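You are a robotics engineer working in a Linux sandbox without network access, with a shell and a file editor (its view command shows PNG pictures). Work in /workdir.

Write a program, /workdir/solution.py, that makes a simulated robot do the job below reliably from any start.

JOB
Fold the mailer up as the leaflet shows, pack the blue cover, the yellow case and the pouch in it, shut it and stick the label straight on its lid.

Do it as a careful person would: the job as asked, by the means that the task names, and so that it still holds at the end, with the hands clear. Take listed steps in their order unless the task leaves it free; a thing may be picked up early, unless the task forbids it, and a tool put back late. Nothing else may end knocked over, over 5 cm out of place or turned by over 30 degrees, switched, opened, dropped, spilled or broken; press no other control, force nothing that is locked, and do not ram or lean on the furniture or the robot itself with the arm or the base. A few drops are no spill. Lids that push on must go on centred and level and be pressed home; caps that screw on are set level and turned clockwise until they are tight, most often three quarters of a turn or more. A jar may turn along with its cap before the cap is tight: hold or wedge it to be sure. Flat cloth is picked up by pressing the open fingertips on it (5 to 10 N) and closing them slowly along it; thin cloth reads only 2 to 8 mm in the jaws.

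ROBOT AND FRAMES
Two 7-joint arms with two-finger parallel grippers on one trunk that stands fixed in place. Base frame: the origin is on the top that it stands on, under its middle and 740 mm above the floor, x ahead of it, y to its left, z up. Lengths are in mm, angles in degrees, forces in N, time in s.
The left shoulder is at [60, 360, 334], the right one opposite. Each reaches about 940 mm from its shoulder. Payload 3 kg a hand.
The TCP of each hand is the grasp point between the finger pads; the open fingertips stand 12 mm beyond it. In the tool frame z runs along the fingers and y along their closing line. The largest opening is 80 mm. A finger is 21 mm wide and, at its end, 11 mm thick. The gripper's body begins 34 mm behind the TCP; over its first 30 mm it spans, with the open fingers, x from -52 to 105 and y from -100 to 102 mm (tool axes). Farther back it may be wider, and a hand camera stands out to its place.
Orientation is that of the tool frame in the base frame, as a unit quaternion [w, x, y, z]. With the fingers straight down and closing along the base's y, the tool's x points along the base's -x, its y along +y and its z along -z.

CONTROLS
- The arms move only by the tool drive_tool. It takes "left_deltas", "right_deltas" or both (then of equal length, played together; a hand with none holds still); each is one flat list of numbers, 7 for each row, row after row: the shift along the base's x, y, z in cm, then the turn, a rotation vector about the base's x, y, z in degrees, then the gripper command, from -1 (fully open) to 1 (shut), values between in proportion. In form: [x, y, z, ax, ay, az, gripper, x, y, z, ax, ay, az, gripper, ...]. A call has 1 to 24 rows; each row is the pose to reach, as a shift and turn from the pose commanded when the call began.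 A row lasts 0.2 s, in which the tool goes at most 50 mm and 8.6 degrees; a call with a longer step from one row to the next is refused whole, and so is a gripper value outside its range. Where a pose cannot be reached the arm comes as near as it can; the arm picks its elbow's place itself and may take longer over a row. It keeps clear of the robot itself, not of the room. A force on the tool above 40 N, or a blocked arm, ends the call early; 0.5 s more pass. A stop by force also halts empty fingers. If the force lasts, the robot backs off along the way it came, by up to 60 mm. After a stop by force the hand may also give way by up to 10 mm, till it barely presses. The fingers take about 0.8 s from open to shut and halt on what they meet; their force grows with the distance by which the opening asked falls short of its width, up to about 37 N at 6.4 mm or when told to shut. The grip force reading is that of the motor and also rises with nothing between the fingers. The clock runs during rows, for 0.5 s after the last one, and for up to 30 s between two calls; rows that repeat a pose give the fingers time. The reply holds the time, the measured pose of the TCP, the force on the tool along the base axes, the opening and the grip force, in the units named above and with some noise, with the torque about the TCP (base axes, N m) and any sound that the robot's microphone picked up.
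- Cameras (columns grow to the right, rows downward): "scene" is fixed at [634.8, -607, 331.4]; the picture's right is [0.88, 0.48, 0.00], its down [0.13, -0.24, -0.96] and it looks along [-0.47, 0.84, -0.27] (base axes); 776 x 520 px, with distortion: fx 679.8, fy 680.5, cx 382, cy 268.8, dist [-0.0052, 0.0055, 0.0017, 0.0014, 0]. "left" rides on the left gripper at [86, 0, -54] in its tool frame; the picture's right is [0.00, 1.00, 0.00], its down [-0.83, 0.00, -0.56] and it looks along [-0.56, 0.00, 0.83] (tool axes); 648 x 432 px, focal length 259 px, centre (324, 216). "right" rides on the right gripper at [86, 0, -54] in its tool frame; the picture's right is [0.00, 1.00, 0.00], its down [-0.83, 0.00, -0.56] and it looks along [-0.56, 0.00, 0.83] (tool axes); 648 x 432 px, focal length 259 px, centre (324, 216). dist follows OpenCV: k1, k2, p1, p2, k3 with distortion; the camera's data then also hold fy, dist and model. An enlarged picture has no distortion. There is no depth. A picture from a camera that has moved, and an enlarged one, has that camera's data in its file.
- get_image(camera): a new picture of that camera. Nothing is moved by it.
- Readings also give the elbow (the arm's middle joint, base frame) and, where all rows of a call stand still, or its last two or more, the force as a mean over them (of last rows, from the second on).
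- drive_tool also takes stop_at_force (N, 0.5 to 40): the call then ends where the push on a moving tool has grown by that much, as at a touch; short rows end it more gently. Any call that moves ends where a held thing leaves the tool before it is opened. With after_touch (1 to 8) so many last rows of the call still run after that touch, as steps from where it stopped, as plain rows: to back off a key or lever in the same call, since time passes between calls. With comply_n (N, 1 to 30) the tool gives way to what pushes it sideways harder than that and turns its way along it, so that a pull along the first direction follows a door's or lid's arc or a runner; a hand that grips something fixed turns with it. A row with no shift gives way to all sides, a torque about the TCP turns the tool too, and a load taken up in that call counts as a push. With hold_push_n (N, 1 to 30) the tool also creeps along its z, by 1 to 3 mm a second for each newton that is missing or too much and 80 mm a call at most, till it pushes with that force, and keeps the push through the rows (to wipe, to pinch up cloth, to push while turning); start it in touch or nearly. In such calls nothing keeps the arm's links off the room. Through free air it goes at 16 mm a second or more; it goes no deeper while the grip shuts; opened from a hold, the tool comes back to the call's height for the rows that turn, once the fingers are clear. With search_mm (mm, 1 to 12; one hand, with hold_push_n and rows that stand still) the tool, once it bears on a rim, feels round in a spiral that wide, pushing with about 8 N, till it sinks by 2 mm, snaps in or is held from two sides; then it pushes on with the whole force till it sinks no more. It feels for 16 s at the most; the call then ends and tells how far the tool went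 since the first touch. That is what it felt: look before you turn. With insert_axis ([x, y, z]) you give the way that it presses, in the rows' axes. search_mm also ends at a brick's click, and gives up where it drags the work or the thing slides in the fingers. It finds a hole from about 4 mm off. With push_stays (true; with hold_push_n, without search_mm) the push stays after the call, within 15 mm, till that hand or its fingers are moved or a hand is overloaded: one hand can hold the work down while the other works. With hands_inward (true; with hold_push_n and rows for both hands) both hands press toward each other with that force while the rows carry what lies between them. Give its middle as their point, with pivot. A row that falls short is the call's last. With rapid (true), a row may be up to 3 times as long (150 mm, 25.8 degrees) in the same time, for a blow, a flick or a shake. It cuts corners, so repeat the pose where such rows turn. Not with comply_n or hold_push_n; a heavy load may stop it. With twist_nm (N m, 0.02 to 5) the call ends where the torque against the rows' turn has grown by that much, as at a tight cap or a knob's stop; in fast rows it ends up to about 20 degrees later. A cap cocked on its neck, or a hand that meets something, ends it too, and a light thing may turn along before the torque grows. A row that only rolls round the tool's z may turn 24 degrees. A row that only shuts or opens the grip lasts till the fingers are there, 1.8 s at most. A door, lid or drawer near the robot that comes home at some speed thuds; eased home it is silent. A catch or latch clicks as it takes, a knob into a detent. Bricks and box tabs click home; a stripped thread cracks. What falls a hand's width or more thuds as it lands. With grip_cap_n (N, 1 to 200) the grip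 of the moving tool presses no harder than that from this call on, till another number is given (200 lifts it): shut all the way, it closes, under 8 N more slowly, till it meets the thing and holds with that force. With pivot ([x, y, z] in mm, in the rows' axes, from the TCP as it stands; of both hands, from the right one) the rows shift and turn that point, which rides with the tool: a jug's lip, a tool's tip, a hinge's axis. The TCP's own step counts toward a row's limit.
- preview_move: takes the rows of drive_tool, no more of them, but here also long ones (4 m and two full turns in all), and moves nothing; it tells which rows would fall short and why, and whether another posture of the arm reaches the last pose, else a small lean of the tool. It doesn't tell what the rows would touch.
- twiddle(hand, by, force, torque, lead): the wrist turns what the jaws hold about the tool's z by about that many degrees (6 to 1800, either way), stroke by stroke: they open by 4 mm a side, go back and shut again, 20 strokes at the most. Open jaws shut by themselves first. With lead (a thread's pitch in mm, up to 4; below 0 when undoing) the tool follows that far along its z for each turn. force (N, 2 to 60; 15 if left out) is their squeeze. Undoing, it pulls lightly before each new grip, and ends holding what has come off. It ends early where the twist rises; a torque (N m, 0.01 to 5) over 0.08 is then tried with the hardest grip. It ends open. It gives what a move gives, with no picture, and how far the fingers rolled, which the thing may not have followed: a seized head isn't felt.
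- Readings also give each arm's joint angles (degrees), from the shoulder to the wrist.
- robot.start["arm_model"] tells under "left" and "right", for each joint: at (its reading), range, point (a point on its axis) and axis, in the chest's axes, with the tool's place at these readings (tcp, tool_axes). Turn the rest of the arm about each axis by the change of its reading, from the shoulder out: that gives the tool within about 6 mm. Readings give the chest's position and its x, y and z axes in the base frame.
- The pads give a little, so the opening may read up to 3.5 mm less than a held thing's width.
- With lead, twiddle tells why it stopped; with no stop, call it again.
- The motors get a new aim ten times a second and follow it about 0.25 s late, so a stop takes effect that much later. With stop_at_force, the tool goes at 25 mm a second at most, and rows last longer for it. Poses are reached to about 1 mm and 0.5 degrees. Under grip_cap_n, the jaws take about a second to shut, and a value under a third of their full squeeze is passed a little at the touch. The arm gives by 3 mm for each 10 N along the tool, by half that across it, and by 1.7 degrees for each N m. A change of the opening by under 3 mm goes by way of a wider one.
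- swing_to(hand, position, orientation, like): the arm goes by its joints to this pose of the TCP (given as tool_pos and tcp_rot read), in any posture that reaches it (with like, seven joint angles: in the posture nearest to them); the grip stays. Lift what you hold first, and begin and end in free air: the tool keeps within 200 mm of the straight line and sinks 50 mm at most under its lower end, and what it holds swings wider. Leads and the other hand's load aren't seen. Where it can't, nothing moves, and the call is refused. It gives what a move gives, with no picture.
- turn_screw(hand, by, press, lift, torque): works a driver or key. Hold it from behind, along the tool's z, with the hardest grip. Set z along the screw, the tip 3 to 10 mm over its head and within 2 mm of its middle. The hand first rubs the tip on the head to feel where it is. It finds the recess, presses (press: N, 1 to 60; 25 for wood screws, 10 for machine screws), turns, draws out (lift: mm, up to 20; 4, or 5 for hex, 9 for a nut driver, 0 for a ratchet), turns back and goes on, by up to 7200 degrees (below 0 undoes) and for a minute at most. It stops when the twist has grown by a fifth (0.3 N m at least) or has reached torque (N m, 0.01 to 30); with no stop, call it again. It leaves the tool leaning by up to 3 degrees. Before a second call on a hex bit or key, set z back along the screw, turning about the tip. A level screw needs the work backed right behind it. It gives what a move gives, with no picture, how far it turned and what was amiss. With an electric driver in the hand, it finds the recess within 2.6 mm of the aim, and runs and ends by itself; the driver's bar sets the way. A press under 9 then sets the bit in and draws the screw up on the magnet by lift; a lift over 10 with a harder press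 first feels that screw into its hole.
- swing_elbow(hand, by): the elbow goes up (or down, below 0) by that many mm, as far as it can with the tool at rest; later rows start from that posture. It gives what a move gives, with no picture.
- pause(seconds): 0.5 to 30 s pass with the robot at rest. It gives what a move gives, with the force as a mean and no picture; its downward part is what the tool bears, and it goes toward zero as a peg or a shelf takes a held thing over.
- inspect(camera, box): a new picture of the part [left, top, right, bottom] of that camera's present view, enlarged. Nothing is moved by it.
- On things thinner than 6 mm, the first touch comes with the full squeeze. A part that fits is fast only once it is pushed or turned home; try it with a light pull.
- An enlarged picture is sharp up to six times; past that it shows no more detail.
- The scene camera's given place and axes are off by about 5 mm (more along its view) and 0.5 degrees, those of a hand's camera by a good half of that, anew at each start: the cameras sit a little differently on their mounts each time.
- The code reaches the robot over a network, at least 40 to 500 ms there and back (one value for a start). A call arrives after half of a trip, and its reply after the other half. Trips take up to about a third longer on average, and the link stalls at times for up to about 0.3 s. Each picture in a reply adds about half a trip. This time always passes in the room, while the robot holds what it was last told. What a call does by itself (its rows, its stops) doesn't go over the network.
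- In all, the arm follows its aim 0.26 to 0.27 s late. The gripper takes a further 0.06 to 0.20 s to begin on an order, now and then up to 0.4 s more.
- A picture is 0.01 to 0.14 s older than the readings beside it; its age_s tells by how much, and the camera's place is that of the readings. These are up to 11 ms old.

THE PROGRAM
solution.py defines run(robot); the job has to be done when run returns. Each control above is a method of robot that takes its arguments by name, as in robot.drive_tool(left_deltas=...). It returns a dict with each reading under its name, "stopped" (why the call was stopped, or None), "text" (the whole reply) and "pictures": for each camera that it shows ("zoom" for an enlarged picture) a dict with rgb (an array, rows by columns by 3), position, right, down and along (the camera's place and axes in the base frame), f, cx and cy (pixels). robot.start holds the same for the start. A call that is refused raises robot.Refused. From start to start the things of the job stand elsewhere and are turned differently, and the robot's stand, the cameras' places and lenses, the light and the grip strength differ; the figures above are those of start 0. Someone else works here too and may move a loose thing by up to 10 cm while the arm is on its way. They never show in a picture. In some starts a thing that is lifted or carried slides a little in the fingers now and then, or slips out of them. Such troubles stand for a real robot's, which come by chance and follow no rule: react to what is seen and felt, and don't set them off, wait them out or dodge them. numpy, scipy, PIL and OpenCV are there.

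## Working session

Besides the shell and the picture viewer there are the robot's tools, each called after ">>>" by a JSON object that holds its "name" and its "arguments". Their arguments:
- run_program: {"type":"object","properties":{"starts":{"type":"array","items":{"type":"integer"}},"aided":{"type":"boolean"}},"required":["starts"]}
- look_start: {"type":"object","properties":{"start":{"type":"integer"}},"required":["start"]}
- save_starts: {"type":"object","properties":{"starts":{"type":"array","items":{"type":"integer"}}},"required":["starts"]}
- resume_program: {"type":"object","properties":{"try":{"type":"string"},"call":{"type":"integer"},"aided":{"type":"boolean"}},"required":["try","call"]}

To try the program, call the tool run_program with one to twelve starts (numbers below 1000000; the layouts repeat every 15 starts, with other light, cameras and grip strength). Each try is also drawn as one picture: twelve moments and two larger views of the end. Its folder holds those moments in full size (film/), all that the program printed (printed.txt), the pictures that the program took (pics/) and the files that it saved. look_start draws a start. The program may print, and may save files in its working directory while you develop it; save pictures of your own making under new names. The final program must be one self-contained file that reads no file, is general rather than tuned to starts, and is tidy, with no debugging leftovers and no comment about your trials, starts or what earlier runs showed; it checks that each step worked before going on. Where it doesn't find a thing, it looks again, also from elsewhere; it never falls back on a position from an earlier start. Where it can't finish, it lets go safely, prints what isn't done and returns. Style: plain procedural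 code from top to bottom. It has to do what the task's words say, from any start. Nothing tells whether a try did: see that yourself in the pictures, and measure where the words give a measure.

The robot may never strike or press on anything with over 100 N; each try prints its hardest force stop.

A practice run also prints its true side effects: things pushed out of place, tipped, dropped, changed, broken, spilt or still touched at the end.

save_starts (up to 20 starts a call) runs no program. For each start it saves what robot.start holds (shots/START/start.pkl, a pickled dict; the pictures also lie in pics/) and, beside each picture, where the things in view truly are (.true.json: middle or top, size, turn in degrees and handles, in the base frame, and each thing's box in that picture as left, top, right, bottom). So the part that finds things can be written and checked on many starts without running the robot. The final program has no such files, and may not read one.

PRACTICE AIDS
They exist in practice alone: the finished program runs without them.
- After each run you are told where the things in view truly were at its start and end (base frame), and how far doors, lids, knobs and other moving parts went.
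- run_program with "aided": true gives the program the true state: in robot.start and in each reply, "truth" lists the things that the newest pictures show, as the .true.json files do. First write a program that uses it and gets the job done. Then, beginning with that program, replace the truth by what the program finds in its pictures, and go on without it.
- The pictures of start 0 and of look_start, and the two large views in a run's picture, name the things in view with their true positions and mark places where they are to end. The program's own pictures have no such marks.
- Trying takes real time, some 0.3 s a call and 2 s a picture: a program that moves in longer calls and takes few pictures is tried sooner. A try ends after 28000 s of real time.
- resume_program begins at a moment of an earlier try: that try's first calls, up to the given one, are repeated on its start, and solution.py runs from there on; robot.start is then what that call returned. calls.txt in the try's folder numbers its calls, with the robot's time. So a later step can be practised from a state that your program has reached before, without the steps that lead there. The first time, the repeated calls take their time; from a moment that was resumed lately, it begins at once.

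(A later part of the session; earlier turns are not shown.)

```bash
cd /workdir && sed -n 420,900p main.py
```

```text
    gaps = peak @ offsets / peak.sum(axis=1)
    weights = np.clip(steps[rows, best] / contrast - 1, 0, 1)
    return a, b, part, normals, points + gaps[:, None] * normals, gaps, weights


def fit(pictures, colour, shape, state, spreads, reaches=(12, 8, 5, 3, 3), contrast=0.25):
    """Adjust a state till its shape's outline lies on the colour's edges.

    'match' is the share of the outline that does; 'merit' also grows with its length.
    """
    keys = list(spreads)
    prior, spread = vec(*[state[key] for key in keys]), vec(*spreads.values())

    def stated(change):
        return {**state, **dict(zip(keys, prior + change * spread))}

    def misses(change):
        trial = stated(change)
        points = np.vstack(shape(trial))
        errors = []
        for picture, (a, b, part, normals, edges, _, _) in zip(pictures, marks):
            corners = project(picture, points, trial)
            errors.append(((corners[a] + part * (corners[b] - corners[a]) - edges) * normals).sum(axis=1))
        return np.concatenate(errors)

    change = np.zeros(len(keys))
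    for reach in reaches:
        marks = [edge_marks(picture, colour, shape(stated(change)), stated(change), reach, contrast) for picture in pictures]
        errors = misses(change)
        slopes = np.column_stack([misses(change + 0.01 * unit) - errors for unit in np.eye(len(keys))]) / 0.01
        step = np.zeros(len(keys))
        for _ in range(6):
            outlying = ((errors + slopes @ step) / (0.3 * reach)) ** 2
            trust = 0.15 * np.concatenate([mark[-1] for mark in marks]) / (1 + outlying)
            step = -np.linalg.solve(slopes.T * trust @ slopes + np.eye(len(keys)), slopes.T * trust @ errors + change)
        change = change + step
    hits = np.concatenate([(abs(gaps) < 2) * weights for *_, gaps, weights in marks])
    return {**stated(change), 'match': hits.sum() / max(len(hits), 20), 'merit': (1.4 * hits - 0.4).sum()}


def best_of(states):
    return max(states, key=lambda state: state['merit'])


def card_pattern():
    """Points spread over the mailer's panels, in its own axes: on card, and never on the bare table."""
    slabs = mailer_slabs({**box, 'x': 0, 'y': 0, 'yaw': 0})
    points = np.vstack([0.6 * slab[:len(slab) // 2] + 0.4 * slab.mean(axis=0) for slab in slabs])
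    return [(points, 'card', 1), (points, 'table', -2)]


def find_blank(pictures):
    """Find the flat blank and use it to correct the mounts of both cameras; tells whether it is there."""
    guesses = search(pictures[:2], card_pattern(), range(100, 420, 8), range(40, 460, 8), range(20, 161, 4))
    loose = {'x': 15, 'y': 15, 'yaw': 8}
    state = best_of(fit(pictures, 'card', mailer_slabs, {**box, **guess}, loose) for guess in guesses[:3])
    mounts = {(hand, part): (2, 2, 3.5, 0.25, 0.25, 0.25)[part] for hand, part in mount}
    state = fit(pictures, 'card', mailer_slabs, {**state, **mount}, {**loose, **mounts}, (6, 4, 3, 3))
    if state['match'] > 0.5:
        mount.update({key: state[key] for key in mount})
        box.update({key: state[key] for key in loose})
    return state['match'] > 0.5


def find_mailer(picture, creases):
    """The mailer's pose and these crease angles: first near what is expected, then all round it."""
    if box['lid'] > 45:
        picture = {**picture, 'card': without_gaps(picture['card'], 9)}
    spreads = {name: 12 if name in creases and name in MAIN_CREASES else 1.5
               for name in PANELS if name != 'base' and (box[name] or name in creases)}
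    near, loose = {'x': 2.5, 'y': 2.5, 'yaw': 1.2, **spreads}, {'x': 15, 'y': 15, 'yaw': 8, **spreads}
    state = fit([picture], 'card', mailer_slabs, box, near)
    if state['match'] < 0.6:
        steps = np.arange(-120, 121, 8)
        guesses = search([picture], card_pattern(), box['x'] + steps, box['y'] + steps, box['yaw'] + steps / 2.5)
        other = best_of(fit([picture], 'card', mailer_slabs, {**box, **guess}, loose, (24, 16, 10, 6, 4, 3, 3))
                        for guess in [box] + guesses[:4])
        state = other if other['merit'] > state['merit'] + 25 else state
    for name in creases:
        other = best_of(fit([picture], 'card', mailer_slabs, {**state, name: angle}, {name: 20}, (30, 15, 6, 3))
                        for angle in (-15, 5, 30, 55, 80))
        if other['merit'] > state['merit'] + 15 and abs(other[name] - state[name]) > 10:
            state = fit([picture], 'card', mailer_slabs, other, near)
    return {key: state[key] for key in ('x', 'y', 'yaw', *creases)} if state['match'] > 0.34 else None


def find_edge(pictures):
    """The x at which the table ends, with the thin wooden rim round its top."""
    xs = np.arange(250, 520.0)
    points = np.stack(np.meshgrid(xs, np.arange(-100, 700, 5.0), [0.0]), axis=-1)[:, :, 0]
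    share = np.max([sample(picture['table'], project(picture, points)) for picture in pictures], axis=0).mean(axis=0)
    return xs[np.argmax(np.cumsum(share - 0.2))] + 3


def find_tray(picture):
    rim = frame_points(212, 232, 11, 20)
    beside = np.vstack([frame_points(188, 208, 6, 40), frame_points(240, 260, 0, 40)])
    pose = search([picture], [(rim, 'card', 1), (beside, 'card', -1)],
                  range(80, 360, 5), range(-300, -40, 5), range(0, 180, 3))[0]
    return (pose['x'], pose['y'], pose['yaw']) if pose['score'] > 0.25 else None


def fit_label(picture, guesses, z):
    pose = best_of(fit([picture], 'bright', lambda state: [block(state, 90, 70, 0.2)], {**guess, 'z': z},
                       {'x': 5, 'y': 5, 'yaw': 4}, (12, 8, 5, 3, 3), 0.06) for guess in guesses)
    return (pose['x'], pose['y'], pose['yaw']) if pose['match'] > 0.5 else None


def find_label(picture, x, y, within):
    """The middle of the label on its dark feeder and the heading of its free edge."""
    paper = np.vstack([frame_points(82, 62, LABEL_HEIGHT), frame_points(50, 30, LABEL_HEIGHT)])
    feeder = frame_points(106, 96, LABEL_HEIGHT)
    near = np.arange(-within, within + 1, 5)
    guesses = search([picture], [(paper, 'bright', 1), (feeder[feeder[:, 0] < 10], 'bright', -1)],
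                     x + near, y + near, range(-70, 71, 5))
    return fit_label(picture, guesses[:10], LABEL_HEIGHT) if guesses[0]['score'] > 0.3 else None


def find_label_on_lid(picture):
    paper, card = frame_points(80, 60, LID_HEIGHT), frame_points(100, 84, LID_HEIGHT)
    near = np.arange(-60, 61, 4)
    pose = search([picture], [(paper, 'card', -1), (card, 'card', 1)],
                  box['x'] + near, box['y'] + near, box['yaw'] - 90 + near / 2)[0]
    return fit_label(picture, [pose], LID_HEIGHT) if pose['score'] > 0.5 else None


def item_slabs(name, state):
    length, width = vec(*ITEMS[name]) + state['plump']
    return [np.vstack([block(state, length, width, 7, 4), block(state, length - 7, width - 7, 15, 2)])]


def find_item(picture, name, x, y, z, within):
    """An item's pose, if it shows within this distance of a place; it may lie higher, or tilted."""
    length, width = ITEMS[name]
    face = z + 6 * np.sign(picture['position'][2] - z)
    pattern = [(frame_points(length - gap, width - gap, face, 12), name, np.sign(gap) / 2) for gap in (20, 7, -7, -20)]
    near = np.linspace(-within, within, min(within // 2 + 1, 45))
    guess = search([picture], pattern, x + near, y + near, range(-90, 90, 6))[0]
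    if guess['score'] < 0.35:
        return None
    guess.update(z=z, tilt=0, roll=0, plump=0)
    level, free = [fit([picture], name, lambda state: item_slabs(name, state), guess,
                       {'x': 10, 'y': 10, 'yaw': 6, **spreads}, (24, 24, 16, 10, 6, 4, 3, 3))
                   for spreads in ({'z': 1.2, 'tilt': 0.5, 'plump': 2}, {'z': 20, 'tilt': 12, 'roll': 8, 'plump': 0.3})]
    pose = free if free['match'] > level['match'] + 0.12 else level
    return pose if pose['match'] > 0.4 else None


def find_item_in_hand(picture, name):
    """The pose of a held item in the tool's axes."""
    place, rotation = measured(picture['hand'])
    view = {**picture, 'position': (picture['position'] - place) @ rotation, 'axes': rotation.T @ picture['axes']}
    return find_item(view, name, 0, 0, 10, 60)


def look(hand, thing, finder, *details):
    """What a finder makes of the hand's picture; if nothing, it looks again from higher up and from aside."""
    place = aim[hand][0]
    for aside in (None, vec(0, 0, 40), vec(40, 30, 80), vec(40, -30, 80)):
        if aside is not None:
            move(hand, [(place + aside,), SETTLE])
        found = finder(photo(hand), *details)
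        if found:
            return found
    raise RuntimeError(f'the {thing} is not in sight')


def look_at_mailer(hand, creases=()):
    box.update(look(hand, 'mailer', find_mailer, creases))


# ---------------------------------------------------------------- holding and sliding the mailer

def front_grip(x, angle, skew, reach=48, side=1):
    """Hand pose astride the front wall, which stands at this angle."""
    o, X, Y = box_axes()
    wall = slope(angle)
    place = o + x * X - 59 * Y + 1.5 * UP + reach * wall
    return place, tool(-wall * cos(skew) - side * X * sin(skew), side * X)


def pinch(hand):
    move(hand, [jaws(0)])
    if not pinching(hand):
        move(hand, [jaws(0)])
    expect(pinching(hand), 'the card is not between the fingers')


def bear_down(hand):
    """Press the held mailer lightly on the table."""
    for _ in range(4):
        force = reading(hand, 'wrist_force')[2]
        if 3 < force < 11:
            return
        move(hand, [(aim[hand][0] + np.clip(0.3 * (force - 7), -2.5, 2.5) * UP, None, None, 2)])


def slide(hands, poses):
    """Slide the mailer through these poses; the first hand holds it, any other rides along."""
    o, _, _ = box_axes()
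    pose = start = vec(box['x'], box['y'], box['yaw'])
    paths = {hand: [] for hand in hands}
    y = box['y']
    for goal in poses[-1:] if abs(wrapped(poses[-1][2] - box['yaw'])) < 6 else poses:
        way = vec(*goal) - pose
        way[2] = wrapped(way[2])
        count = int(max(np.linalg.norm(way[:2]) / 12, abs(way[2]) / 3.5)) + 2
        for x, wanted, yaw in np.linspace(pose, pose + way, count + 1)[1:]:
            y += np.clip(clear_y(x, wanted, yaw) - y, -15, 15)
            about = turn(UP, yaw - start[2])
            for hand in hands:
                place, rotation, opening = aim[hand]
                paths[hand].append((vec(x, y, 0) + about @ (place - o), about @ rotation, opening))
        pose = pose + way
    before = measured(hands[0])
    try:
        drive(paths, holder=hands[0])
    finally:
        after = measured(hands[0])
        about = after[1] @ before[1].T
        yaw = np.degrees(np.arctan2(about[1, 0], about[0, 0]))
        o = after[0] + turn(UP, yaw) @ (o - before[0])
        box.update(x=o[0], y=o[1], yaw=box['yaw'] + yaw)


def hold_front(hand, x):
    """Have this hand grip the front wall from above, this far from its middle, and hold it upright."""
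    if link['holder'] == hand and pinching(hand):
        return
    if link['holder'] == 'left':
        withdraw('left', rise=120)
        move('left', [(vec(room['edge'] + 70, 450, 250),)])
    if link['holder'] == 'right':
        withdraw('right', rise=120)
        move('right', [(vec(room['edge'] + 100, -170, 250),)])
        swing('left', front_grip(60, 85, 18, 170), [0, 10, 0, 140, 0, 60, -120])
    side = 1 if hand == 'left' else -1
    move(hand, [(*front_grip(side * (x + 20), max(box['front'], 60), 18, 150, side), 30)])
    look_at_mailer(hand, ['front'] if box['front'] < 75 else [])
    angle = box['front']
    move(hand, [front_grip(side * (x + 12), angle, 18, 87, side), SETTLE])
    move(hand, [front_grip(side * x, angle, 18, 48, side), SETTLE], speed=12)
    pinch(hand)
    if angle < 75:
        arc = [front_grip(side * x, raised, 18, 48, side) for raised in np.linspace(angle, 90, 9)[1:]]
        move(hand, arc + [SETTLE], holder=hand)
        box['front'] = 90
    link['holder'] = hand


def present(side):
    """Hold the mailer with this side jutting out over the table's edge."""
    hold_front(HOLDER[side], 80)
    slide([HOLDER[side]], [near_edge(2, 255, 118)] if side < 0 else [near_edge(30, 200, 88), near_edge(45, 140, 55)])
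    bear_down(HOLDER[side])


# ---------------------------------------------------------------- the flat blank

def overhead(x, y, z):
    """Hand pose with the camera at this place, looking straight down."""
    rotation = tool(vec(-0.5625, 0, -0.8267), vec(-1, 0, 0))
    return vec(x, y, z) - rotation @ vec(86, 0, -54), rotation


def survey():
    """Look over the table from five places; if something is not found, again from higher up."""
    for rise in (0, 40, 80):
        move('left', [jaws(0, 1)])
        swing('left', overhead(330, 480, 400 + rise), [-15, -16, 0, 136, -9, 92, -12])
        left = [photo('left')]
        move('left', [(vec(370, 440, 230 + rise), upright(90))])
        left.append(photo('left'))
        park('left')
        move('right', [jaws(0, 1)])
        swing('right', overhead(260, 110, 420 + rise), [48, 12, 7, 105, 26, 86, 48])
        right = [photo('right')]
        for view in ([(vec(300, 130, 260 + rise), upright(270)), (vec(330, 220, 230 + rise), upright(355))],
                     [(vec(260, 60, 240 + rise), upright(270))]):
            move('right', view)
            right.append(photo('right'))
        if find_blank([left[0], right[0], *left[1:], *right[1:]]):
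            tray, label = find_tray(right[0]), find_label(left[0], 240, 600, 170)
            if tray and label:
                x, y, yaw = label
                room.update(edge=find_edge([left[0], right[0]]), tray=tray, label=label,
                            feeder=(x - 38 * cos(yaw), y - 38 * sin(yaw), yaw))
                return
    raise RuntimeError('the flat mailer, the tray or the label is not in sight')


def watch_blank(distance=190, creases=()):
    move('right', [(vec(box['x'] + 10, box['y'] - distance, 250), upright(270), 0)])
    look_at_mailer('right', creases)


def corner_grip(angle=0):
    return front_grip(-95, angle, -45, 55)


def overhang_missing(x, yaw):
    """How much farther the front wall must jut out for a hand to pinch its left corner."""
    corner = x - 95 * cos(yaw) + 114 * sin(yaw)
    hand_reach = max(16, 52 * cos(yaw - 45) + 42 * cos(yaw + 45))
    return room['edge'] + hand_reach + 4 - corner


def drag_blank():
    """Press a fingertip on the blank and draw it toward the table's edge; it slips by about a fifth."""
    o, X, Y = box_axes()
    for way in range(8, 81, 2):
        swivel = np.clip(96 - box['yaw'], 0, 0.25 * way)
        if overhang_missing(box['x'] + way, box['yaw'] + swivel) < -5:
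            break
    y = clear_y(box['x'] + way, max(box['y'], room['edge'] - 165), box['yaw'] + swivel)
    grip = 28 * Y - 145 * X
    move('right', [(o + grip + 75 * UP, upright(270), 0), (o + grip + 20 * UP,), SETTLE])
    touch('right', -UP)
    stroke = vec(way, np.clip(y - box['y'], -way, way), 0) + turn(UP, swivel) @ grip - grip
    move('right', [jaws(0, 4), (aim['right'][0] + stroke / 0.85, upright(270 + 1.3 * swivel))],
         speed=8, hold_push_n=12, may_bump=True)
    shift('right', 50 * UP)
    box.update(x=box['x'] + way, yaw=box['yaw'] + swivel)


def pinch_corner(posture):
    """The left hand takes the flat front wall by its corner, watched by the right one."""
    def before():
        return corner_grip()[0] - 34 * box_axes()[2] + vec(4, 0, 0)

    camera, _, fingers = corner_grip()[1].T
    move('left', [jaws(30, 1)])
    swing('left', (before() + 120 * UP, tool(fingers * cos(15) - UP * sin(15), camera)), posture)
    move('left', [(before(),), SETTLE])
    look_at_mailer('right')
    expect(np.linalg.norm(before() - aim['left'][0]) < 12, 'the mailer has moved')
    move('left', [corner_grip(), SETTLE], speed=10)
    pinch('left')


def turn_blank():
    """Bring the blank to where its lid end juts out over the table's edge."""
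    watch_blank()
    for _ in range(6):
        if overhang_missing(box['x'], box['yaw']) > 0:
            drag_blank()
            watch_blank()
    expect(overhang_missing(box['x'], box['yaw']) < 3, 'the front wall does not jut out')
    move('right', [(vec(box['x'] - 10, -70, 260), upright(270))])
    pinch_corner([36, 60, -2, 86, -8, 118, -96])
    slide(['left'], [near_edge(55, 264, max(box['yaw'], 95)), near_edge(28, 335, 180)])
    withdraw('left', 40, 50, 150)
    watch_blank(230)
    expect(abs(wrapped(box['yaw'] - 180)) < 10 and abs(room['edge'] - box['x'] - 28) < 15, 'the blank did not follow')


def raise_back_wall():
    """Pin the base, lift the lid end from below and overbend the back crease so that it stays up."""
    o, X, Y = box_axes()
    rotation = tool(-UP * cos(22) + Y * sin(22), -Y)
    pin = np.clip(box['x'] - 320, 20, 50)
    place = o + pin * X - 36 * Y + 18.5 * UP
    clear = place + 75 * UP - 15 * Y, turn(X, -12) @ rotation
    swing('left', clear, [-24, 20, -10, 153, -120, -22, -5])
    move('left', [(place - 25 * rotation[:, 2], rotation, 60), (place - 6 * rotation[:, 2],)])
    touch('left', rotation[:, 2])
    move('left', [jaws(60, 6)], hold_push_n=25, push_stays=True)

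    def finger(pitch, roll=0):
        return turn(Y, -roll) @ tool(-Y * cos(pitch) - UP * sin(pitch), UP)

    def behind(x, reach, angle):
        return o + x * X + 59 * Y + 1.5 * UP + reach * (Y * cos(angle) + UP * sin(angle))

    def lift(angle):
        pitch, roll = np.interp(angle, [10, 60], [48, 22]), np.interp(angle, [10, 50], [18, 0])
        return tips(behind(0.3 * angle - 62, 215, angle), finger(pitch, roll))

    def bend(angle):
        facing = finger(np.interp(angle, [100, 140], [22, 35]))
        face = behind(pin - 38, 48, angle) + 1.5 * (Y * sin(angle) - UP * cos(angle))
        return tips(face + 10.5 * facing[:, 0] * np.clip((angle - 90) / 40, 0, 1), facing)

    ramp = finger(48, 18)
    swing('right', tips(behind(-62, 256, 0) + 100 * UP, ramp), [34, 19, 6, 138, 85, 39, 60])
    move('right', [tips(behind(-62, 256, 0) - 19 * UP, ramp, 0)], speed=20)
    move('right', [tips(behind(-62, 233, 0) - 19 * UP, ramp), tips(behind(-62, 231, 0) + 4 * UP, ramp),
                   tips(behind(-62, 222, 4), ramp)], speed=6)
    move('right', [lift(angle) for angle in range(10, 96, 5)], speed=20)
    move('right', [bend(92)], speed=15)
    move('right', [bend(angle) for angle in range(95, 151, 5)], speed=10)
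    wait(9)
    move('right', [bend(angle) for angle in range(140, 49, -10)] + [(bend(50)[0] + 90 * Y + 10 * UP,)], speed=20)
    move('right', [(o + 260 * Y + 200 * UP, finger(35))])
    move('left', [(place - 25 * rotation[:, 2],), (clear[0] - 25 * Y, clear[1])])
    box.update(back=78, lid=-15)
    look_at_mailer('right', ['back', 'lid'])
    expect(box['back'] > 62, 'the back wall does not stay up')


def raise_front_wall():
    """Fold the front wall up, bring the left side to the edge and take the wall at its right end."""
    if box['front'] < 25:
        pinch_corner([60, 50, -20, 110, -30, 130, -96])
        move('right', [(vec(room['edge'] + 60, -170, 260),)])
        move('left', [corner_grip(angle) for angle in range(5, 91, 5)], holder='left')
        box['front'] = 50
        slide(['left'], [near_edge(5, 320, 170), near_edge(-8, 270, 135), near_edge(-5, 252, 120), near_edge(15, 252, 112)])
        move('left', [corner_grip(angle) for angle in range(85, 49, -5)])
        withdraw('left', 40, 50)
        move('left', [front_grip(0, 50, 0, 125)])
    hold_front('left', 80)


# ---------------------------------------------------------------- ears, side walls and wings

def side_view(side, height=150):
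    o, X, _ = box_axes()
    return o + 190 * side * X + height * UP, tool(-side * X * cos(22) - UP * sin(22), UP)


def wing_view(side):
    """Hand pose with the camera looking straight down, edge-on at a wing that stands square."""
    o, X, Y = box_axes()
    return o + 140 * side * X - 10 * Y + 245 * UP, tool(-side * X * cos(55) - UP * sin(55), UP)


def hook(crease, out, along, outside, pitch):
    """Waypoints for two open fingers at a flap: away from its crease, outside its wall, and raised."""
    rotation = tool(-out * cos(pitch) - along * sin(pitch), along)
    return lambda away, lead, rise=0: tips(crease + away * out + (lead + 29.2) * outside + rise * UP, rotation, 40)


def fold_ear(side, end, angle):
    """Sweep an ear round with one finger, then squeeze it against its wall with the other behind."""
    o, X, Y = box_axes()
    wall = end * Y * cos(angle) + UP * sin(angle)
    at = hook(o + 105 * side * X + 59 * end * Y + 1.5 * UP + 43 * wall, side * X, wall,
              end * Y * sin(angle) - UP * cos(angle), 22)
    hand = HELPER[side]
    move(hand, [at(75, 25, 45)])
    move(hand, [at(50, 25, 12), at(44, 25), SETTLE], speed=20)
    move(hand, [at(44, -5), at(38, -22), at(28, -35), at(-14, -35)], speed=8)
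    move(hand, [jaws(14, 4)])
    wait(6)
    move(hand, [jaws(40), at(20, -35), at(50, -35, 12), at(75, -35, 45)], speed=15)


def fold_ears(side):
    hand, ears = HELPER[side], [SIDE[side] + ' front ear', SIDE[side] + ' back ear']
    present(side)
    swing(hand, side_view(side), SIDE_POSTURE[side])
    look_at_mailer(hand, ['back', 'lid'] + ears)
    before = box_axes()[0]
    for ear, end, angle in zip(ears, (-1, 1), (89, 86)):
        fold_ear(side, end, angle)
        box[ear] = 86
    move(hand, [side_view(side)])
    look_at_mailer(hand, ['back'] + ears)
    expect(np.linalg.norm(box_axes()[0] - before) < 9, 'the mailer slid in the fingers')
    expect(min(box[ear] for ear in ears) > 60, 'an ear has sprung back')
    link['clicks'] = 0


def roll_wall(side):
    """Lift a side wall from below and curl its lining in over the ears."""
    hand, name = HELPER[side], SIDE[side]
    o, X, Y = box_axes()
    out = side * X
    crease = o + 108 * out + 1.5 * UP + (-5 if side < 0 else -35) * Y
    length, low_pitch = (132.5, 33) if side < 0 else (135, 22)

    def across(angle):
        return out * cos(angle) + UP * sin(angle)

    def leading(place, pitch):
        return tips(place + 34.2 * across(pitch - 90), tool(-across(pitch), side * Y), 50)

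    def lift(angle):
        reach = np.interp(angle, [0, 40, 60, 80, 104], [length - 8, length - 15, 111, 104, 97])
        return leading(crease + reach * across(angle), np.interp(angle, [30, 90], [low_pitch, 44]))
```

```bash
cd /workdir && sed -n 900,1330p main.py
```

```text
        return leading(crease + reach * across(angle), np.interp(angle, [30, 90], [low_pitch, 44]))

    def astride(height, pitch, opening, rows=None):
        place = crease + 2.5 * out + height * UP - opening / 2 * across(pitch - 90)
        return tips(place, tool(-across(pitch), side * Y), opening, rows)

    if hand == 'right':
        swing(hand, (vec(room['edge'] + 150, -60, 350), upright(270)), [-42, -5, 75, 118, 10, 65, -62])
    swing(hand, leading(crease + 200 * out + 250 * UP, 50), ROLL_POSTURE[side])
    move(hand, [leading(crease + 175 * out + 110 * UP, 40), leading(crease + 155 * out + 20 * UP, low_pitch)])
    move(hand, [leading(crease + 150 * out - 23 * UP, low_pitch)], speed=20)
    move(hand, [lift(-10)], speed=10)
    move(hand, [lift(angle) for angle in range(-4, 105, 6)], speed=14)
    box.update({name + ' wall': 90, name + ' rim': 85, name + ' lining': 95})
    move(hand, [astride(45, 55, 50)], speed=6, spin=4)
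    move(hand, [astride(40, 72, 50), astride(34, 84, 50), astride(27, 90, 42, 3)], speed=6, spin=4)
    move(hand, [astride(27, 90, opening, 2) for opening in (36, 30, 25)])


def latch_wall(side):
    """With the fingers astride the wall, squeeze it and press on its rim till both tabs click home."""
    hand = HELPER[side]
    o, X, _ = box_axes()
    out = side * X
    move(hand, [jaws(25, 8)], hold_push_n=12, may_bump=True)
    centring = 105 - (aim[hand][0] - o) @ out
    for _ in range(10):
        move(hand, [(aim[hand][0] + centring * out, None, 5, 8)], hold_push_n=6, may_bump=True)
        centring = 0.25 * out @ reading(hand, 'wrist_force')
        move(hand, [(aim[hand][0] + centring * out, None, 9, 2), jaws(9, 12)], hold_push_n=28, may_bump=True)
        centring = 0.2 * out @ reading(hand, 'wrist_force')
        if link['clicks'] >= 2:
            break
    move(hand, [(aim[hand][0] + centring * out, None, 9, 12)], hold_push_n=30, may_bump=True)
    place = aim[hand][0]
    move(hand, [(place + 10 * UP, None, 30, 4), (place + 80 * UP,), (place + 50 * out + 190 * UP,)])
    expect(link['clicks'] >= 2, 'the tabs did not click home')


def fold_wall(side):
    hand, name = HELPER[side], SIDE[side]
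    move(hand, [(side_view(side, 280)[0] + 100 * side * box_axes()[1],)])
    if box[name + ' wall'] or link['holder'] != HOLDER[side]:
        present(side)
    roll_wall(side)
    slide([HOLDER[side], hand], [near_edge(40, 245, 95) if side < 0 else near_edge(85, 160, 58)])
    latch_wall(side)
    box.update({'back': 84, name + ' front ear': 90, name + ' back ear': 90})
    look_at_mailer(hand)
    box['front'] = 84


def fold_wing(side):
    hand, name = HELPER[side], SIDE[side] + ' wing'
    hold_front(HOLDER[side], 30 if side < 0 else 80)
    slide([HOLDER[side]], [near_edge(25, 200, 80), near_edge(15, 250, 112)] if side < 0 else [near_edge(40, 140, 48)])
    bear_down(HOLDER[side])
    swing(hand, side_view(side, 210), SIDE_POSTURE[side])
    look_at_mailer(hand, ['lid', name])
    out = side * box_axes()[1]
    at = hook(on_lid(lid_angle(), 48) + 98 * out, out, slope(lid_angle()), slope(lid_angle() + 90), 10)
    move(hand, [at(100, 20, 40)])
    move(hand, [at(75, 20), at(40, 20), SETTLE], speed=20)
    move(hand, [at(40, -12), at(35, -28), at(22, -40), at(0, -38), at(-20, -35)], speed=8)
    move(hand, [jaws(12, 4)])
    wait(6)
    move(hand, [jaws(40), at(20, -35), at(75, -35, 30)], speed=15)
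    move(hand, [side_view(side, 210), wing_view(side)])
    box[name] = 90
    look_at_mailer(hand, ['lid', name])
    move(hand, [side_view(side, 210)])
    expect(box[name] > 80, 'the wing has sprung back')


# ---------------------------------------------------------------- packing

def box_view():
    o, X, Y = box_axes()
    return o + 40 * X - 70 * Y + 220 * UP, tool(-UP, X)


def place_box():
    """Set the box down with its front toward the tray."""
    park('right')
    hold_front('left', 30)
    detour = [pose for pose in (near_edge(40, 190, 60), near_edge(45, 165, 20)) if pose[2] < box['yaw']]
    slide(['left'], detour + [near_edge(45, 125, -5)])
    withdraw('left', rise=60)
    move('left', [box_view()])
    look_at_mailer('left', ['lid'])
    expect(abs(wrapped(box['yaw'] + 5)) < 10, 'the box did not follow')


def is_packed(name):
    """Whether an item lies inside the box, below its rim."""
    o, X, Y = box_axes()
    pose = find_item(photo('left'), name, box['x'], box['y'], 11 + ITEM_HEIGHT * list(ITEMS).index(name), 70)
    if not pose:
        return False
    corners = item_slabs(name, pose)[0] - o
    return abs(corners @ X).max() < 108 and abs(corners @ Y).max() < 66 and corners[:, 2].max() < 62


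def seek(name):
    """Look for an item over the tray, then toward the box and over it."""
    x, y, _ = room['tray']
    for x, y, z in [(x, y, 220), (x + 60, y + 60, 260), (box['x'] - 40, box['y'] - 90, 280), (x + 90, y - 70, 260)]:
        move('left', [(vec(x + 20, y + 40, z), upright(60), 70)])
        pose = find_item(photo('left'), name, x, y, 14, 160)
        if pose:
            return pose
    raise RuntimeError(f'the {name} is not in sight')


def item_grip(name, pose):
    """Waypoints over an item and on it, as near to square and central as the arm reaches with room to spare."""
    X = box_axes()[1]
    middle = vec(pose['x'], pose['y'], max(pose['z'], 8) + 10)
    if pose['z'] < 17:
        middle[2] = 24 if gap_to(middle[None], *room['tray'], 220, 240) < 20 else 18
    by_box = gap_to(middle[None], box['x'], box['y'], box['yaw'], 280, 180) < 0
    yaw = 60 + wrapped(pose['yaw'] - 60, 180)
    grips = [(8, 0), (22, 0), (45, 0), (22, 15), (22, -15), (22, 24), (22, -24), (22, 32), (22, -32)]
    for spare, (along, twist), way in product((5, 0), grips, (yaw, yaw + 180)):
        spot = middle + min(along, ITEMS[name][0] / 2 - 20) * heading(way)
        rotation = turn(X, 15 * by_box) @ upright(way + twist)
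        grip = [(spot - height * rotation[:, 2], rotation) for height in (85, 0)]
        if reachable('left', [(place - vec(spare, spare, 0), rotation) for place, _ in grip]):
            return grip
    raise RuntimeError(f'the {name} is out of reach')


def pick(name):
    """Find an item, look again from close above it, and grip it."""
    pose = seek(name)
    for _ in range(4):
        above, on = item_grip(name, pose)
        move('left', [(vec(*above[0][:2], max(above[0][2], 170)), above[1]), above, SETTLE])
        near = find_item(photo('left'), name, pose['x'], pose['y'], 14, 110)
        expect(near, f'the {name} has gone from its place')
        moved, pose = np.hypot(near['x'] - pose['x'], near['y'] - pose['y']), near
        if moved < 12:
            break
    above, on = item_grip(name, pose)
    move('left', [(on[0] - 30 * on[1][:, 2], on[1]), SETTLE])
    expect(not move('left', [on], speed=5, stop_at_force=8), f'a finger met something beside the {name}')
    move('left', [jaws(0, 4)])
    expect(-6 < reading('left', 'width') - ITEMS[name][1] < 14, f'the {name} is not between the fingers')
    shift('left', 30 * UP, speed=15, holder='left')
    move('left', [(vec(*on[0][:2], max(130, on[0][2] + 70)),)], holder='left')


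def put_in(name):
    """Stack the held item in the middle of the box, with the hand leaning clear of the lid."""
    o, X, Y = box_axes()
    move('left', [(o - 165 * Y + 160 * UP, tool(-UP, X))], holder='left')
    look_at_mailer('left')
    o, X, Y = box_axes()
    leaning = turn(X, 15) @ tool(-UP, X)
    down = leaning[:, 2]
    spot = o - 9 * Y + max(47, 31 + list(ITEMS).index(name) * ITEM_HEIGHT) * UP
    move('left', [(spot - 90 * down, leaning), SETTLE], holder='left')
    held = find_item_in_hand(photo('left'), name)
    expect(held, f'the {name} does not show in the hand')
    spot = spot - held['x'] * X - max(held['z'] - 10, 0) * down
    move('left', [(spot - 50 * down,), SETTLE], speed=15, holder='left')
    move('left', [(spot,)], speed=5, stop_at_force=10, holder='left')
    expect(np.linalg.norm(aim['left'][0] - spot) < 20, f'the {name} caught on the box')
    move('left', [jaws(reading('left', 'width') + 7, 4), (spot - 90 * down,)], speed=20)


def pack(name):
    for _ in range(4):
        if not carrying('left'):
            move('left', [box_view()])
            look_at_mailer('left', ['lid'])
            if box['y'] > 165 or abs(wrapped(box['yaw'] + 5)) > 12:
                place_box()
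            if is_packed(name):
                return
            pick(name)
        put_in(name)
    raise RuntimeError(f'the {name} does not lie in the box')


# ---------------------------------------------------------------- the lid

def look_at_lid():
    o, X, Y = box_axes()
    move('right', [(o - 60 * X - 60 * Y + 290 * UP, tool(-UP, -X), 50)])
    look_at_mailer('right', ['lid', 'tuck'])


def crease_tuck():
    """Pinch the tuck flap by its tip, fold it forward and carry the lid forward with it."""
    park('left')
    move('right', [(vec(480, -120, 330), upright(180), 50)])
    look_at_lid()
    X, rest, start = box_axes()[1], lid_angle(), box['tuck']

    def at(lid, tuck, back=0):
        flap = slope(lid - tuck)
        return on_lid(lid, 114.5) + (46 + back) * flap, tool(-flap, -X)

    move('right', [(at(rest, start, 70)[0], at(rest, start + 12)[1]), SETTLE])
    move('right', [(at(rest, start)[0],), SETTLE], speed=15)
    move('right', [(*at(rest, start + 12), 0, 5)])
    pinch('right')
    move('right', [at(rest, tuck) for tuck in np.linspace(start + 12, rest - 3, 16)[1:]], speed=20, holder='right')
    wait(4)
    move('right', [at(lid, lid - np.interp(lid, [64, rest], [8, 3])) for lid in np.linspace(rest, 64, 10)[1:]], speed=10)
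    wait(4)
    move('right', [at(72, 58), at(80, 60), jaws(50, 4), at(80, 60, 50)], speed=15)
    shift('right', 80 * UP - 30 * box_axes()[2])
    box.update(back=90, lid=8, tuck=60)
    look_at_lid()
    expect(box['tuck'] > 40, 'the tuck flap has sprung back')


def shut_lid():
    """With the left hand behind the back wall, guide the tuck flap in and push the lid down."""
    look_at_lid()
    o, X, Y = box_axes()
    backing = tool(-Y * cos(24) - UP * sin(24), UP)

    def behind(gap):
        return tips(o + 33 * X + (66.5 + gap) * Y + 55 * UP - 10.5 * backing[:, 0], backing, 80)

    def guiding(lid, tuck, pitch=90, off=0):
        place = on_lid(lid, 114.5) - 15 * X + 28 * slope(lid - tuck) + (1.5 + off) * slope(lid - tuck + 90)
        return tips(place + 27.5 * slope(pitch + 90), tool(-slope(pitch), -X), 55)

    def pushing(lid, opening=80, rows=None):
        place = on_lid(lid, 68) - 15 * X + 1.5 * slope(lid + 90) - opening / 2 * Y
        return tips(place, tool(-UP, -X), opening, rows)

    swing('left', (behind(100)[0] + 100 * X + 50 * UP, backing), [-37, 19, 33, 165, 84, 50, 0])
    move('left', [behind(50), behind(10), SETTLE])
    move('left', [behind(-1), SETTLE], speed=5)
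    lid, tuck = lid_angle(), box['tuck']
    if lid > 19:
        move('right', [guiding(lid, tuck, off=60), guiding(lid, tuck, off=8), SETTLE])
        path = [(68, 76, 90), (55, 92, 90), (42, 100, 90), (30, 102, 88), (24, 101, 83), (19, 99, 77)]
        path = np.array([(lid, tuck, 90)] + [stage for stage in path if stage[0] < lid], float)
        stages = [stage for pair in zip(path, path[1:]) for stage in np.linspace(*pair, 5)[1:]]
        expect(not move('right', [guiding(*stage) for stage in stages], speed=8, stop_at_force=20), 'the lid caught')
        move('right', [pushing(17, 55, 4), pushing(15, 80, 4)])
    else:
        move('right', [pushing(50), pushing(25)])
    move('right', [pushing(10), pushing(5)], speed=3)
    move('right', [pushing(0), pushing(-3)], speed=2, stop_at_force=12)
    wait(4)
    shift('right', 60 * UP, speed=8)
    move('left', [behind(50), (behind(90)[0] + 100 * X + 80 * UP,)])
    move('right', [(o - 110 * X + 170 * UP,)])
    box.update(lid=92, tuck=87)
    look_at_mailer('right', ['lid'])
    expect(lid_angle() < 10, 'the lid does not stay shut')
    box['lid'] = 92


# ---------------------------------------------------------------- the label

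def label_grip(middle, toward, pitch, back=0, rise=0):
    """Waypoint with the fingertips 14 mm inside the label's free edge."""
    rotation = tool(-toward * cos(pitch) - UP * sin(pitch), np.cross(UP, toward))
    return tips(middle + (31 + back) * toward + rise * UP, rotation)[:2]


def take_label():
    """Pinch the label by the edge that juts out of the feeder and peel it off."""
    park('right')
    x, y, yaw = room['label']
    move('left', [jaws(30, 1)])
    swing('left', label_grip(vec(x, y, LABEL_HEIGHT), heading(yaw), 30, 90, 110), [-60, 28, 22, 131, -30, 85, -92])
    x, y, yaw = look('left', 'label', find_label, x, y, 120)
    move('left', [label_grip(vec(x, y, LABEL_HEIGHT), heading(yaw), 30, 45, 30)])
    x, y, yaw = room['label'] = look('left', 'label', find_label, x, y, 110)
    middle, toward = vec(x, y, LABEL_HEIGHT + 1), heading(yaw)
    move('left', [label_grip(middle, toward, 30, 40), SETTLE])
    move('left', [label_grip(middle, toward, 30), SETTLE], speed=10)
    move('left', [(*label_grip(middle, toward, 30, 0, 6), 0, 5)])
    move('left', [label_grip(middle, toward, 30, 5, 15), label_grip(middle, toward, 30, 20, 45)], speed=4)
    move('left', [label_grip(middle, toward, 30, 60, 90)], speed=10)
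    expect(not fit_label(photo('left'), [{'x': x, 'y': y, 'yaw': yaw}], LABEL_HEIGHT), 'the label is still on the feeder')
    link['holder'] = 'left'


def label_spot():
    o, X, Y = box_axes()
    return o + LABEL_PLACE[0] * X + LABEL_PLACE[1] * Y + 63.5 * UP


def lay_label():
    """Roll the label onto the lid; the upper finger then pins it while the lower one pulls off its glue."""
    x = room['edge']
    move('left', [label_grip(vec(x + 50, 350, 200), heading(-20), 38), label_grip(vec(x + 30, 150, 200), heading(-70), 38),
                  label_grip(label_spot(), -box_axes()[2], 38, 15, 110), SETTLE], speed=25, spin=6)
    look_at_mailer('left')
    spot, toward = label_spot(), -box_axes()[2]
    move('left', [label_grip(spot, toward, 34, -19, 62), SETTLE], speed=10)
    move('left', [label_grip(spot, toward, 34, *stage) for stage in [(-18, 48), (-10, 37), (-5, 24), (-2, 13)]]
         + [jaws(0, 4)], speed=4)
    link['holder'] = None
    move('left', [label_grip(spot, toward, *stage) for stage in np.linspace((34, -2, 13), (96, -16, 19), 13)[1:]])
    move('left', [(*label_grip(spot, toward, 96, -25, 17), 18, 4)])
    touch('left', -UP, 24, 3)
    place = aim['left'][0]
    move('left', [jaws(18, 3)] + [(place + (opening - 18) / 2 * toward, None, opening, 1) for opening in range(24, 81, 7)]
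         + [SETTLE], hold_push_n=5)
    shift('left', 60 * UP, speed=10)


def press_label():
    """Press the label down all over and see that it sits straight."""
    move('left', [(*box_view(), 0)])
    look_at_mailer('left')
    x, y, yaw = look('left', 'label', find_label_on_lid)
    along, across = heading(yaw), heading(yaw + 90)
    for a, b in [(0, 0), (-32, -22), (-32, 22), (0, 22), (0, -22), (32, -22), (32, 22), (34, 0)]:
        spot = vec(x, y, LID_HEIGHT) + a * along + b * across
        move('left', [tips(spot + 30 * UP, tool(-UP, across)), tips(spot + 8 * UP, tool(-UP, across)), SETTLE])
        touch('left', -UP, 18, 6, speed=1.2)
        shift('left', 25 * UP)


def push_in():
    """Slide the parcel back until all of it stands on the table."""
    move('left', [(*box_view(), 70)])
    look_at_mailer('left')
    o, X, _ = box_axes()
    way = max(box['x'] + 120 - room['edge'], 0)
    move('left', [(o + 140 * X + 150 * UP,), (o + 140 * X + 45 * UP,), SETTLE])
    expect(not move('left', [(o + (120 - way) * X + 45 * UP,)], speed=5, stop_at_force=12), 'the parcel met something')
    move('left', [(o + (140 - way) * X + 50 * UP,), (o + (140 - way) * X + 150 * UP,)])
    box.update(x=o[0] - way * X[0], y=o[1] - way * X[1])


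def final_check():
    move('left', [box_view()])
    look_at_mailer('left')
    x, y, yaw = look('left', 'label', find_label_on_lid)
    park('left')
    expect(np.linalg.norm((vec(x, y, 0) - label_spot())[:2]) < 15 and abs(wrapped(yaw + 90 - box['yaw'])) < 6,
           'the label is askew')


# ---------------------------------------------------------------- the job

STEPS = [
    ('look over the table', survey),
    ('turn the blank', turn_blank),
    ('raise the back wall', raise_back_wall),
    ('raise the front wall', raise_front_wall),
    ('fold the left ears in', fold_ears, -1),
    ('roll the left wall in', fold_wall, -1),
    ('fold the right ears in', fold_ears, 1),
    ('roll the right wall in', fold_wall, 1),
    ('fold the right wing', fold_wing, 1),
    ('fold the left wing', fold_wing, -1),
    ('set the box down for packing', place_box),
    ('pack the blue cover', pack, 'blue cover'),
    ('pack the yellow case', pack, 'yellow case'),
    ('pack the pouch', pack, 'pouch'),
    ('fold the tuck flap', crease_tuck),
    ('shut the lid', shut_lid),
    ('take the label', take_label),
    ('lay the label on the lid', lay_label),
    ('press the label down', press_label),
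    ('slide the parcel back from the edge', push_in),
    ('see that the label sits straight', final_check),
]


def back_off(hand):
    """Get a hand clear of the work; it keeps what it carries."""
    try:
        if carrying(hand):
            shift(hand, max(160 - aim[hand][0][2], 10) * UP, speed=15)
        else:
            withdraw(hand, np.clip(aim[hand][2] + 25, 40, 80), 60, max(140 - aim[hand][0][2], 20))
    except (RuntimeError, link['robot'].Refused) as trouble:
        print(f'The {hand} hand could not back off: {trouble}.')


def let_go():
    """Set down whatever is carried, on the tray, and take both hands away."""
    try:
        if carrying('left'):
            move('left', [(vec(*room['tray'][:2], 130), upright(60)), (vec(*room['tray'][:2], 70),)])
            shift('left', -50 * UP, speed=4, stop_at_force=4)
            withdraw('left', 70)
        for hand in ('left', 'right'):
            back_off(hand)
        park('left')
        park('right')
    except (RuntimeError, link['robot'].Refused) as trouble:
        print(f'The hands could not be cleared: {trouble}.')


def attempt(title, step, *details):
    """Run a step, up to four times; tells whether it worked."""
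    for _ in range(4):
        try:
            step(*details)
            return True
        except (RuntimeError, link['robot'].Refused) as trouble:
            print(f'Could not {title}: {trouble}.')
            if link['mover'] != link['holder']:
                back_off(link['mover'])
    return False


def begin(robot):
    link.update(robot=robot, reply=robot.start, clicks=0, mover='left', holder=None)
    for hand in ('left', 'right'):
        aim[hand] = (*measured(hand), reading(hand, 'width'))
        mount.update({(hand, part): 0.0 for part in range(6)})
    box.update({name: 0.0 for name in PANELS if name != 'base'})


def run(robot):
    begin(robot)
    for index, step in enumerate(STEPS):
        if not attempt(*step):
            let_go()
            print('Not done:', '; '.join(title for title, *_ in STEPS[index:]) + '.')
            return
    print('The mailer is folded, packed, shut and labelled.')
```

```bash
cd /workdir && sed -i "s/box_axes()\[0\] - before) < 9,/box_axes()[0] - before) < 11,/" main.py && cp main.py solution.py && cp main.py dev/main_v7.py && python3 -m py_compile solution.py
```

```text
(no output)
```

>>> {"name": "run_program", "arguments": {"starts": [124,125,126]}}

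```text
start 124: the program ran to its end; ended at 878 s after 365 calls; force stops 0; side effects: none; picture: runs/073_start124/film.png
truly, at the start (base frame, mm): mailer middle [219.0, 200.0, 2.0], turned 59.0 degrees; blue cover middle [314.0, -185.0, 14.0], turned -93.0 degrees; mailer inside top [216.0, 202.0, 3.0], turned 59.0 degrees; yellow case middle [237.0, -181.0, 14.0], turned -93.0 degrees; pouch middle [164.0, -178.0, 14.0], turned -93.0 degrees; label middle [248.0, 559.0, 75.0], turned 105.0 degrees; mailer right inner wall middle [328.0, 379.0, 2.0], turned to 0.0 degrees (shut 90.0, open 0.0); mailer right wall top middle [310.0, 349.0, 2.0], turned to 0.0 degrees (shut 90.0, open 0.0); label feeder middle [211.0, 549.0, 38.0], turned 105.0 degrees; mailer right outer wall middle [292.0, 319.0, 2.0], turned to -0.0 degrees (shut 90.0, open 0.0); mailer right front ear middle [364.0, 266.0, 2.0], turned to -0.0 degrees (shut 90.0, open 0.0); mailer right back ear middle [211.0, 358.0, 2.0], turned to 0.0 degrees (shut 90.0, open 0.0); mailer right lid wing middle [128.0, 396.0, 2.0], turned to 0.0 degrees (shut 90.0, open 0.0); mailer front wall middle [297.0, 153.0, 2.0], turned to 0.0 degrees (shut 90.0, open 0.0)
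truly, at the end (base frame, mm): mailer middle [281.0, 115.0, 2.0], turned -5.0 degrees; label middle [303.0, 118.0, 64.0], turned -5.0 degrees; label feeder middle [211.0, 549.0, 38.0], turned 105.0 degrees
truly, parts that move: mailer right inner wall turns from 90 (shut) to 0 (open) degrees: 0 at the start, 0 to 109.6 on the way, 93.4 at the end; mailer right wall top turns from 90 (shut) to 0 (open) degrees: 0 at the start, 0 to 89.1 on the way, 85.9 at the end; mailer right outer wall turns from 90 (shut) to 0 (open) degrees: -0 at the start, -0.2 to 90.4 on the way, 89.6 at the end; mailer right front ear turns from 90 (shut) to 0 (open) degrees: -0 at the start, -0 to 145.9 on the way, 89.9 at the end; mailer right back ear turns from 90 (shut) to 0 (open) degrees: 0 at the start, -11.7 to 130.8 on the way, 89.5 at the end; mailer right lid wing turns from 90 (shut) to 0 (open) degrees: 0 at the start, -8.4 to 153.8 on the way, 90.8 at the end; mailer front wall turns from 90 (shut) to 0 (open) degrees: 0 at the start, -0.4 to 90.1 on the way, 83.7 at the end; mailer back wall turns from 90 (shut) to 0 (open) degrees: -0 at the start, -0 to 140.5 on the way, 90.9 at the end
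The mailer is folded, packed, shut and labelled.

start 125: the program ran to its end; ended at 835 s after 373 calls; force stops 0; side effects: none; picture: runs/073_start125/film.png
truly, at the start (base frame, mm): mailer middle [220.0, 238.0, 2.0], turned 102.0 degrees; blue cover middle [107.0, -162.0, 14.0], turned 90.0 degrees; mailer inside top [217.0, 237.0, 3.0], turned 102.0 degrees; yellow case middle [184.0, -163.0, 14.0], turned 90.0 degrees; pouch middle [257.0, -163.0, 14.0], turned 90.0 degrees; label middle [231.0, 586.0, 75.0], turned 60.0 degrees; mailer right front ear middle [280.0, 385.0, 2.0], turned to -0.0 degrees (shut 90.0, open 0.0); label feeder middle [198.0, 605.0, 38.0], turned 60.0 degrees; mailer left front ear middle [336.0, 129.0, 2.0], turned to -0.0 degrees (shut 90.0, open 0.0); mailer right inner wall middle [176.0, 442.0, 2.0], turned to 0.0 degrees (shut 90.0, open 0.0); mailer right wall top middle [183.0, 409.0, 2.0], turned to 0.0 degrees (shut 90.0, open 0.0); mailer right outer wall middle [191.0, 375.0, 2.0], turned to -0.0 degrees (shut 90.0, open 0.0); mailer front wall middle [309.0, 257.0, 2.0], turned to 0.0 degrees (shut 90.0, open 0.0); mailer left inner wall middle [265.0, 34.0, 2.0], turned to 0.0 degrees (shut 90.0, open 0.0); mailer left wall top middle [258.0, 67.0, 2.0], turned to 0.0 degrees (shut 90.0, open 0.0); mailer left outer wall middle [250.0, 101.0, 2.0], turned to -0.0 degrees (shut 90.0, open 0.0)
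truly, at the end (base frame, mm): mailer middle [226.0, 116.0, 2.0], turned -4.0 degrees; label middle [248.0, 119.0, 64.0], turned -4.0 degrees; label feeder middle [198.0, 605.0, 38.0], turned 60.0 degrees
truly, parts that move: mailer right front ear turns from 90 (shut) to 0 (open) degrees: -0 at the start, -0 to 147.1 on the way, 89.9 at the end; mailer left front ear turns from 90 (shut) to 0 (open) degrees: -0 at the start, -0 to 150.9 on the way, 89.7 at the end; mailer right inner wall turns from 90 (shut) to 0 (open) degrees: 0 at the start, 0 to 109 on the way, 96.3 at the end; mailer right wall top turns from 90 (shut) to 0 (open) degrees: 0 at the start, 0 to 89.1 on the way, 83 at the end; mailer right outer wall turns from 90 (shut) to 0 (open) degrees: -0 at the start, -0 to 90.4 on the way, 89.6 at the end; mailer front wall turns from 90 (shut) to 0 (open) degrees: 0 at the start, -0.3 to 90 on the way, 83.5 at the end; mailer left inner wall turns from 90 (shut) to 0 (open) degrees: 0 at the start, 0 to 124.4 on the way, 98.9 at the end; mailer left wall top turns from 90 (shut) to 0 (open) degrees: 0 at the start, 0 to 81.9 on the way, 80.3 at the end
Could not pack the pouch: the pouch is not between the fingers.
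The mailer is folded, packed, shut and labelled.

start 126: the program ran to its end; ended at 863 s after 358 calls; force stops 0; side effects: none; picture: runs/073_start126/film.png
truly, at the start (base frame, mm): mailer middle [218.0, 275.0, 2.0], turned 71.0 degrees; blue cover middle [127.0, -148.0, 14.0], turned 87.0 degrees; mailer inside top [214.0, 277.0, 3.0], turned 71.0 degrees; yellow case middle [204.0, -151.0, 14.0], turned 87.0 degrees; pouch middle [277.0, -155.0, 14.0], turned 87.0 degrees; label middle [240.0, 579.0, 75.0], turned 66.0 degrees; mailer right inner wall middle [286.0, 473.0, 2.0], turned to 0.0 degrees (shut 90.0, open 0.0); mailer right front ear middle [345.0, 370.0, 2.0], turned to -0.0 degrees (shut 90.0, open 0.0); mailer right wall top middle [275.0, 441.0, 2.0], turned to 0.0 degrees (shut 90.0, open 0.0); label feeder middle [205.0, 595.0, 38.0], turned 66.0 degrees; mailer right outer wall middle [264.0, 408.0, 2.0], turned to -0.0 degrees (shut 90.0, open 0.0); mailer right back ear middle [177.0, 428.0, 2.0], turned to 0.0 degrees (shut 90.0, open 0.0); mailer front wall middle [304.0, 246.0, 2.0], turned to 0.0 degrees (shut 90.0, open 0.0)
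truly, at the end (base frame, mm): mailer middle [229.0, 117.0, 2.0], turned -4.0 degrees; label middle [251.0, 112.0, 64.0], turned -1.0 degrees; label feeder middle [205.0, 595.0, 38.0], turned 66.0 degrees
truly, parts that move: mailer right inner wall turns from 90 (shut) to 0 (open) degrees: 0 at the start, 0 to 107.6 on the way, 96.6 at the end; mailer right front ear turns from 90 (shut) to 0 (open) degrees: -0 at the start, -0 to 147.2 on the way, 89.9 at the end; mailer right wall top turns from 90 (shut) to 0 (open) degrees: 0 at the start, 0 to 89.2 on the way, 82.7 at the end; mailer right outer wall turns from 90 (shut) to 0 (open) degrees: -0 at the start, -0.2 to 90.4 on the way, 89.6 at the end; mailer right back ear turns from 90 (shut) to 0 (open) degrees: 0 at the start, -8.7 to 137.8 on the way, 89.5 at the end; mailer front wall turns from 90 (shut) to 0 (open) degrees: 0 at the start, -0.1 to 90 on the way, 83.5 at the end; mailer right lid wing turns from 90 (shut) to 0 (open) degrees: 0 at the start, -1.3 to 155.5 on the way, 91.2 at the end; mailer back wall turns from 90 (shut) to 0 (open) degrees: -0 at the start, -0.1 to 139.1 on the way, 91.2 at the end
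The mailer is folded, packed, shut and labelled.
```

```bash
cd /workdir && cat dev/ends.py && python3 dev/ends.py 073 && python3 dev/ends.py 070 && cp /tmp/a.png /tmp/a70.png && cp /tmp/b.png /tmp/b70.png && python3 dev/ends.py 073
```

```text
import glob,os,sys
from PIL import Image,ImageDraw
runs=sorted(glob.glob('/workdir/runs/%s_*'%sys.argv[1]))
W=Image.new('RGB',(6*250,4*270))
for k,r in enumerate(runs):
    P=sorted(p for p in glob.glob(r+'/pics/*.png') if '/000_' not in p and 'scene' not in p)
    L=[p for p in P if 'left' in p.split('/')[-1]]; R=[p for p in P if 'right' in p.split('/')[-1]]
    last=max(i for i,p in enumerate(P) if p in R); i=last
    while P[i] in R: i-=1
    x,y=(k%6)*250,(k//6)*540
    W.paste(Image.open(P[i]).convert('RGB').crop((110,30,360,300)),(x,y))
    W.paste(Image.open(L[-1]).convert('RGB').crop((110,30,360,300)),(x,y+270))
    ImageDraw.Draw(W).text((x+5,y+5),r.split('start')[-1],fill='cyan')
W.save('/tmp/a.png')
W=Image.new('RGB',(4*388,3*260))
for k,r in enumerate(runs):
    W.paste(Image.open(sorted(glob.glob(r+'/film/*.png'))[-1]).convert('RGB').resize((388,260),Image.LANCZOS),((k%4)*388,(k//4)*260))
    ImageDraw.Draw(W).text(((k%4)*388+5,(k//4)*260+5),r.split('start')[-1],fill='cyan')
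W.save('/tmp/b.png')
```

```bash
cd /workdir && for r in runs/073_* runs/070_start11[2-5] runs/070_start123; do echo $r $(ls -l --time-style=+%H:%M:%S $r/pics/*.png | awk '{print $6}' | sort | sed -n '1p;$p' | tr '\n' ' ') $(ls $r/pics/*.png | wc -l) $(stat -c %y $r/film.png | cut -c12-19); done; nproc; uptime; ls runs/073_start124; ps aux --sort=-%cpu | head -5
```

```text
runs/073_start124 00:00:00 00:00:00 66 00:00:00
runs/073_start125 00:00:00 00:00:00 69 00:00:00
runs/073_start126 00:00:00 00:00:00 65 00:00:00
runs/070_start112 00:00:00 00:00:00 67 00:00:00
runs/070_start113 00:00:00 00:00:00 64 00:00:00
runs/070_start114 00:00:00 00:00:00 65 00:00:00
runs/070_start115 00:00:00 00:00:00 65 00:00:00
runs/070_start123 00:00:00 00:00:00 65 00:00:00
2
 02:34:43 up 10:03,  0 users,  load average: 0.07, 0.02, 0.00
calls.txt
film
film.png
pics
printed.txt
solution.py
USER       PID %CPU %MEM    VSZ   RSS TTY      STAT START   TIME COMMAND
agent     4960  3.5  0.0   5508  2840 ?        S    02:34   0:00 bash /dev/fd/3
root         1  0.2  0.2  62376 11368 ?        S<Ll Dec21   1:29 /process_api --firecracker-init --addr 0.0.0.0:2024 --max-ws-buffer-size 32768 --block-local-connections --log-vsock-port 5002 --control-vsock-port 5001 --listen-vsock-port 2024 --tcp-readiness-only --auth-required
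root      4802  0.0  0.0      0     0 ?        I    01:52   0:00 [kworker/0:1-events]
```

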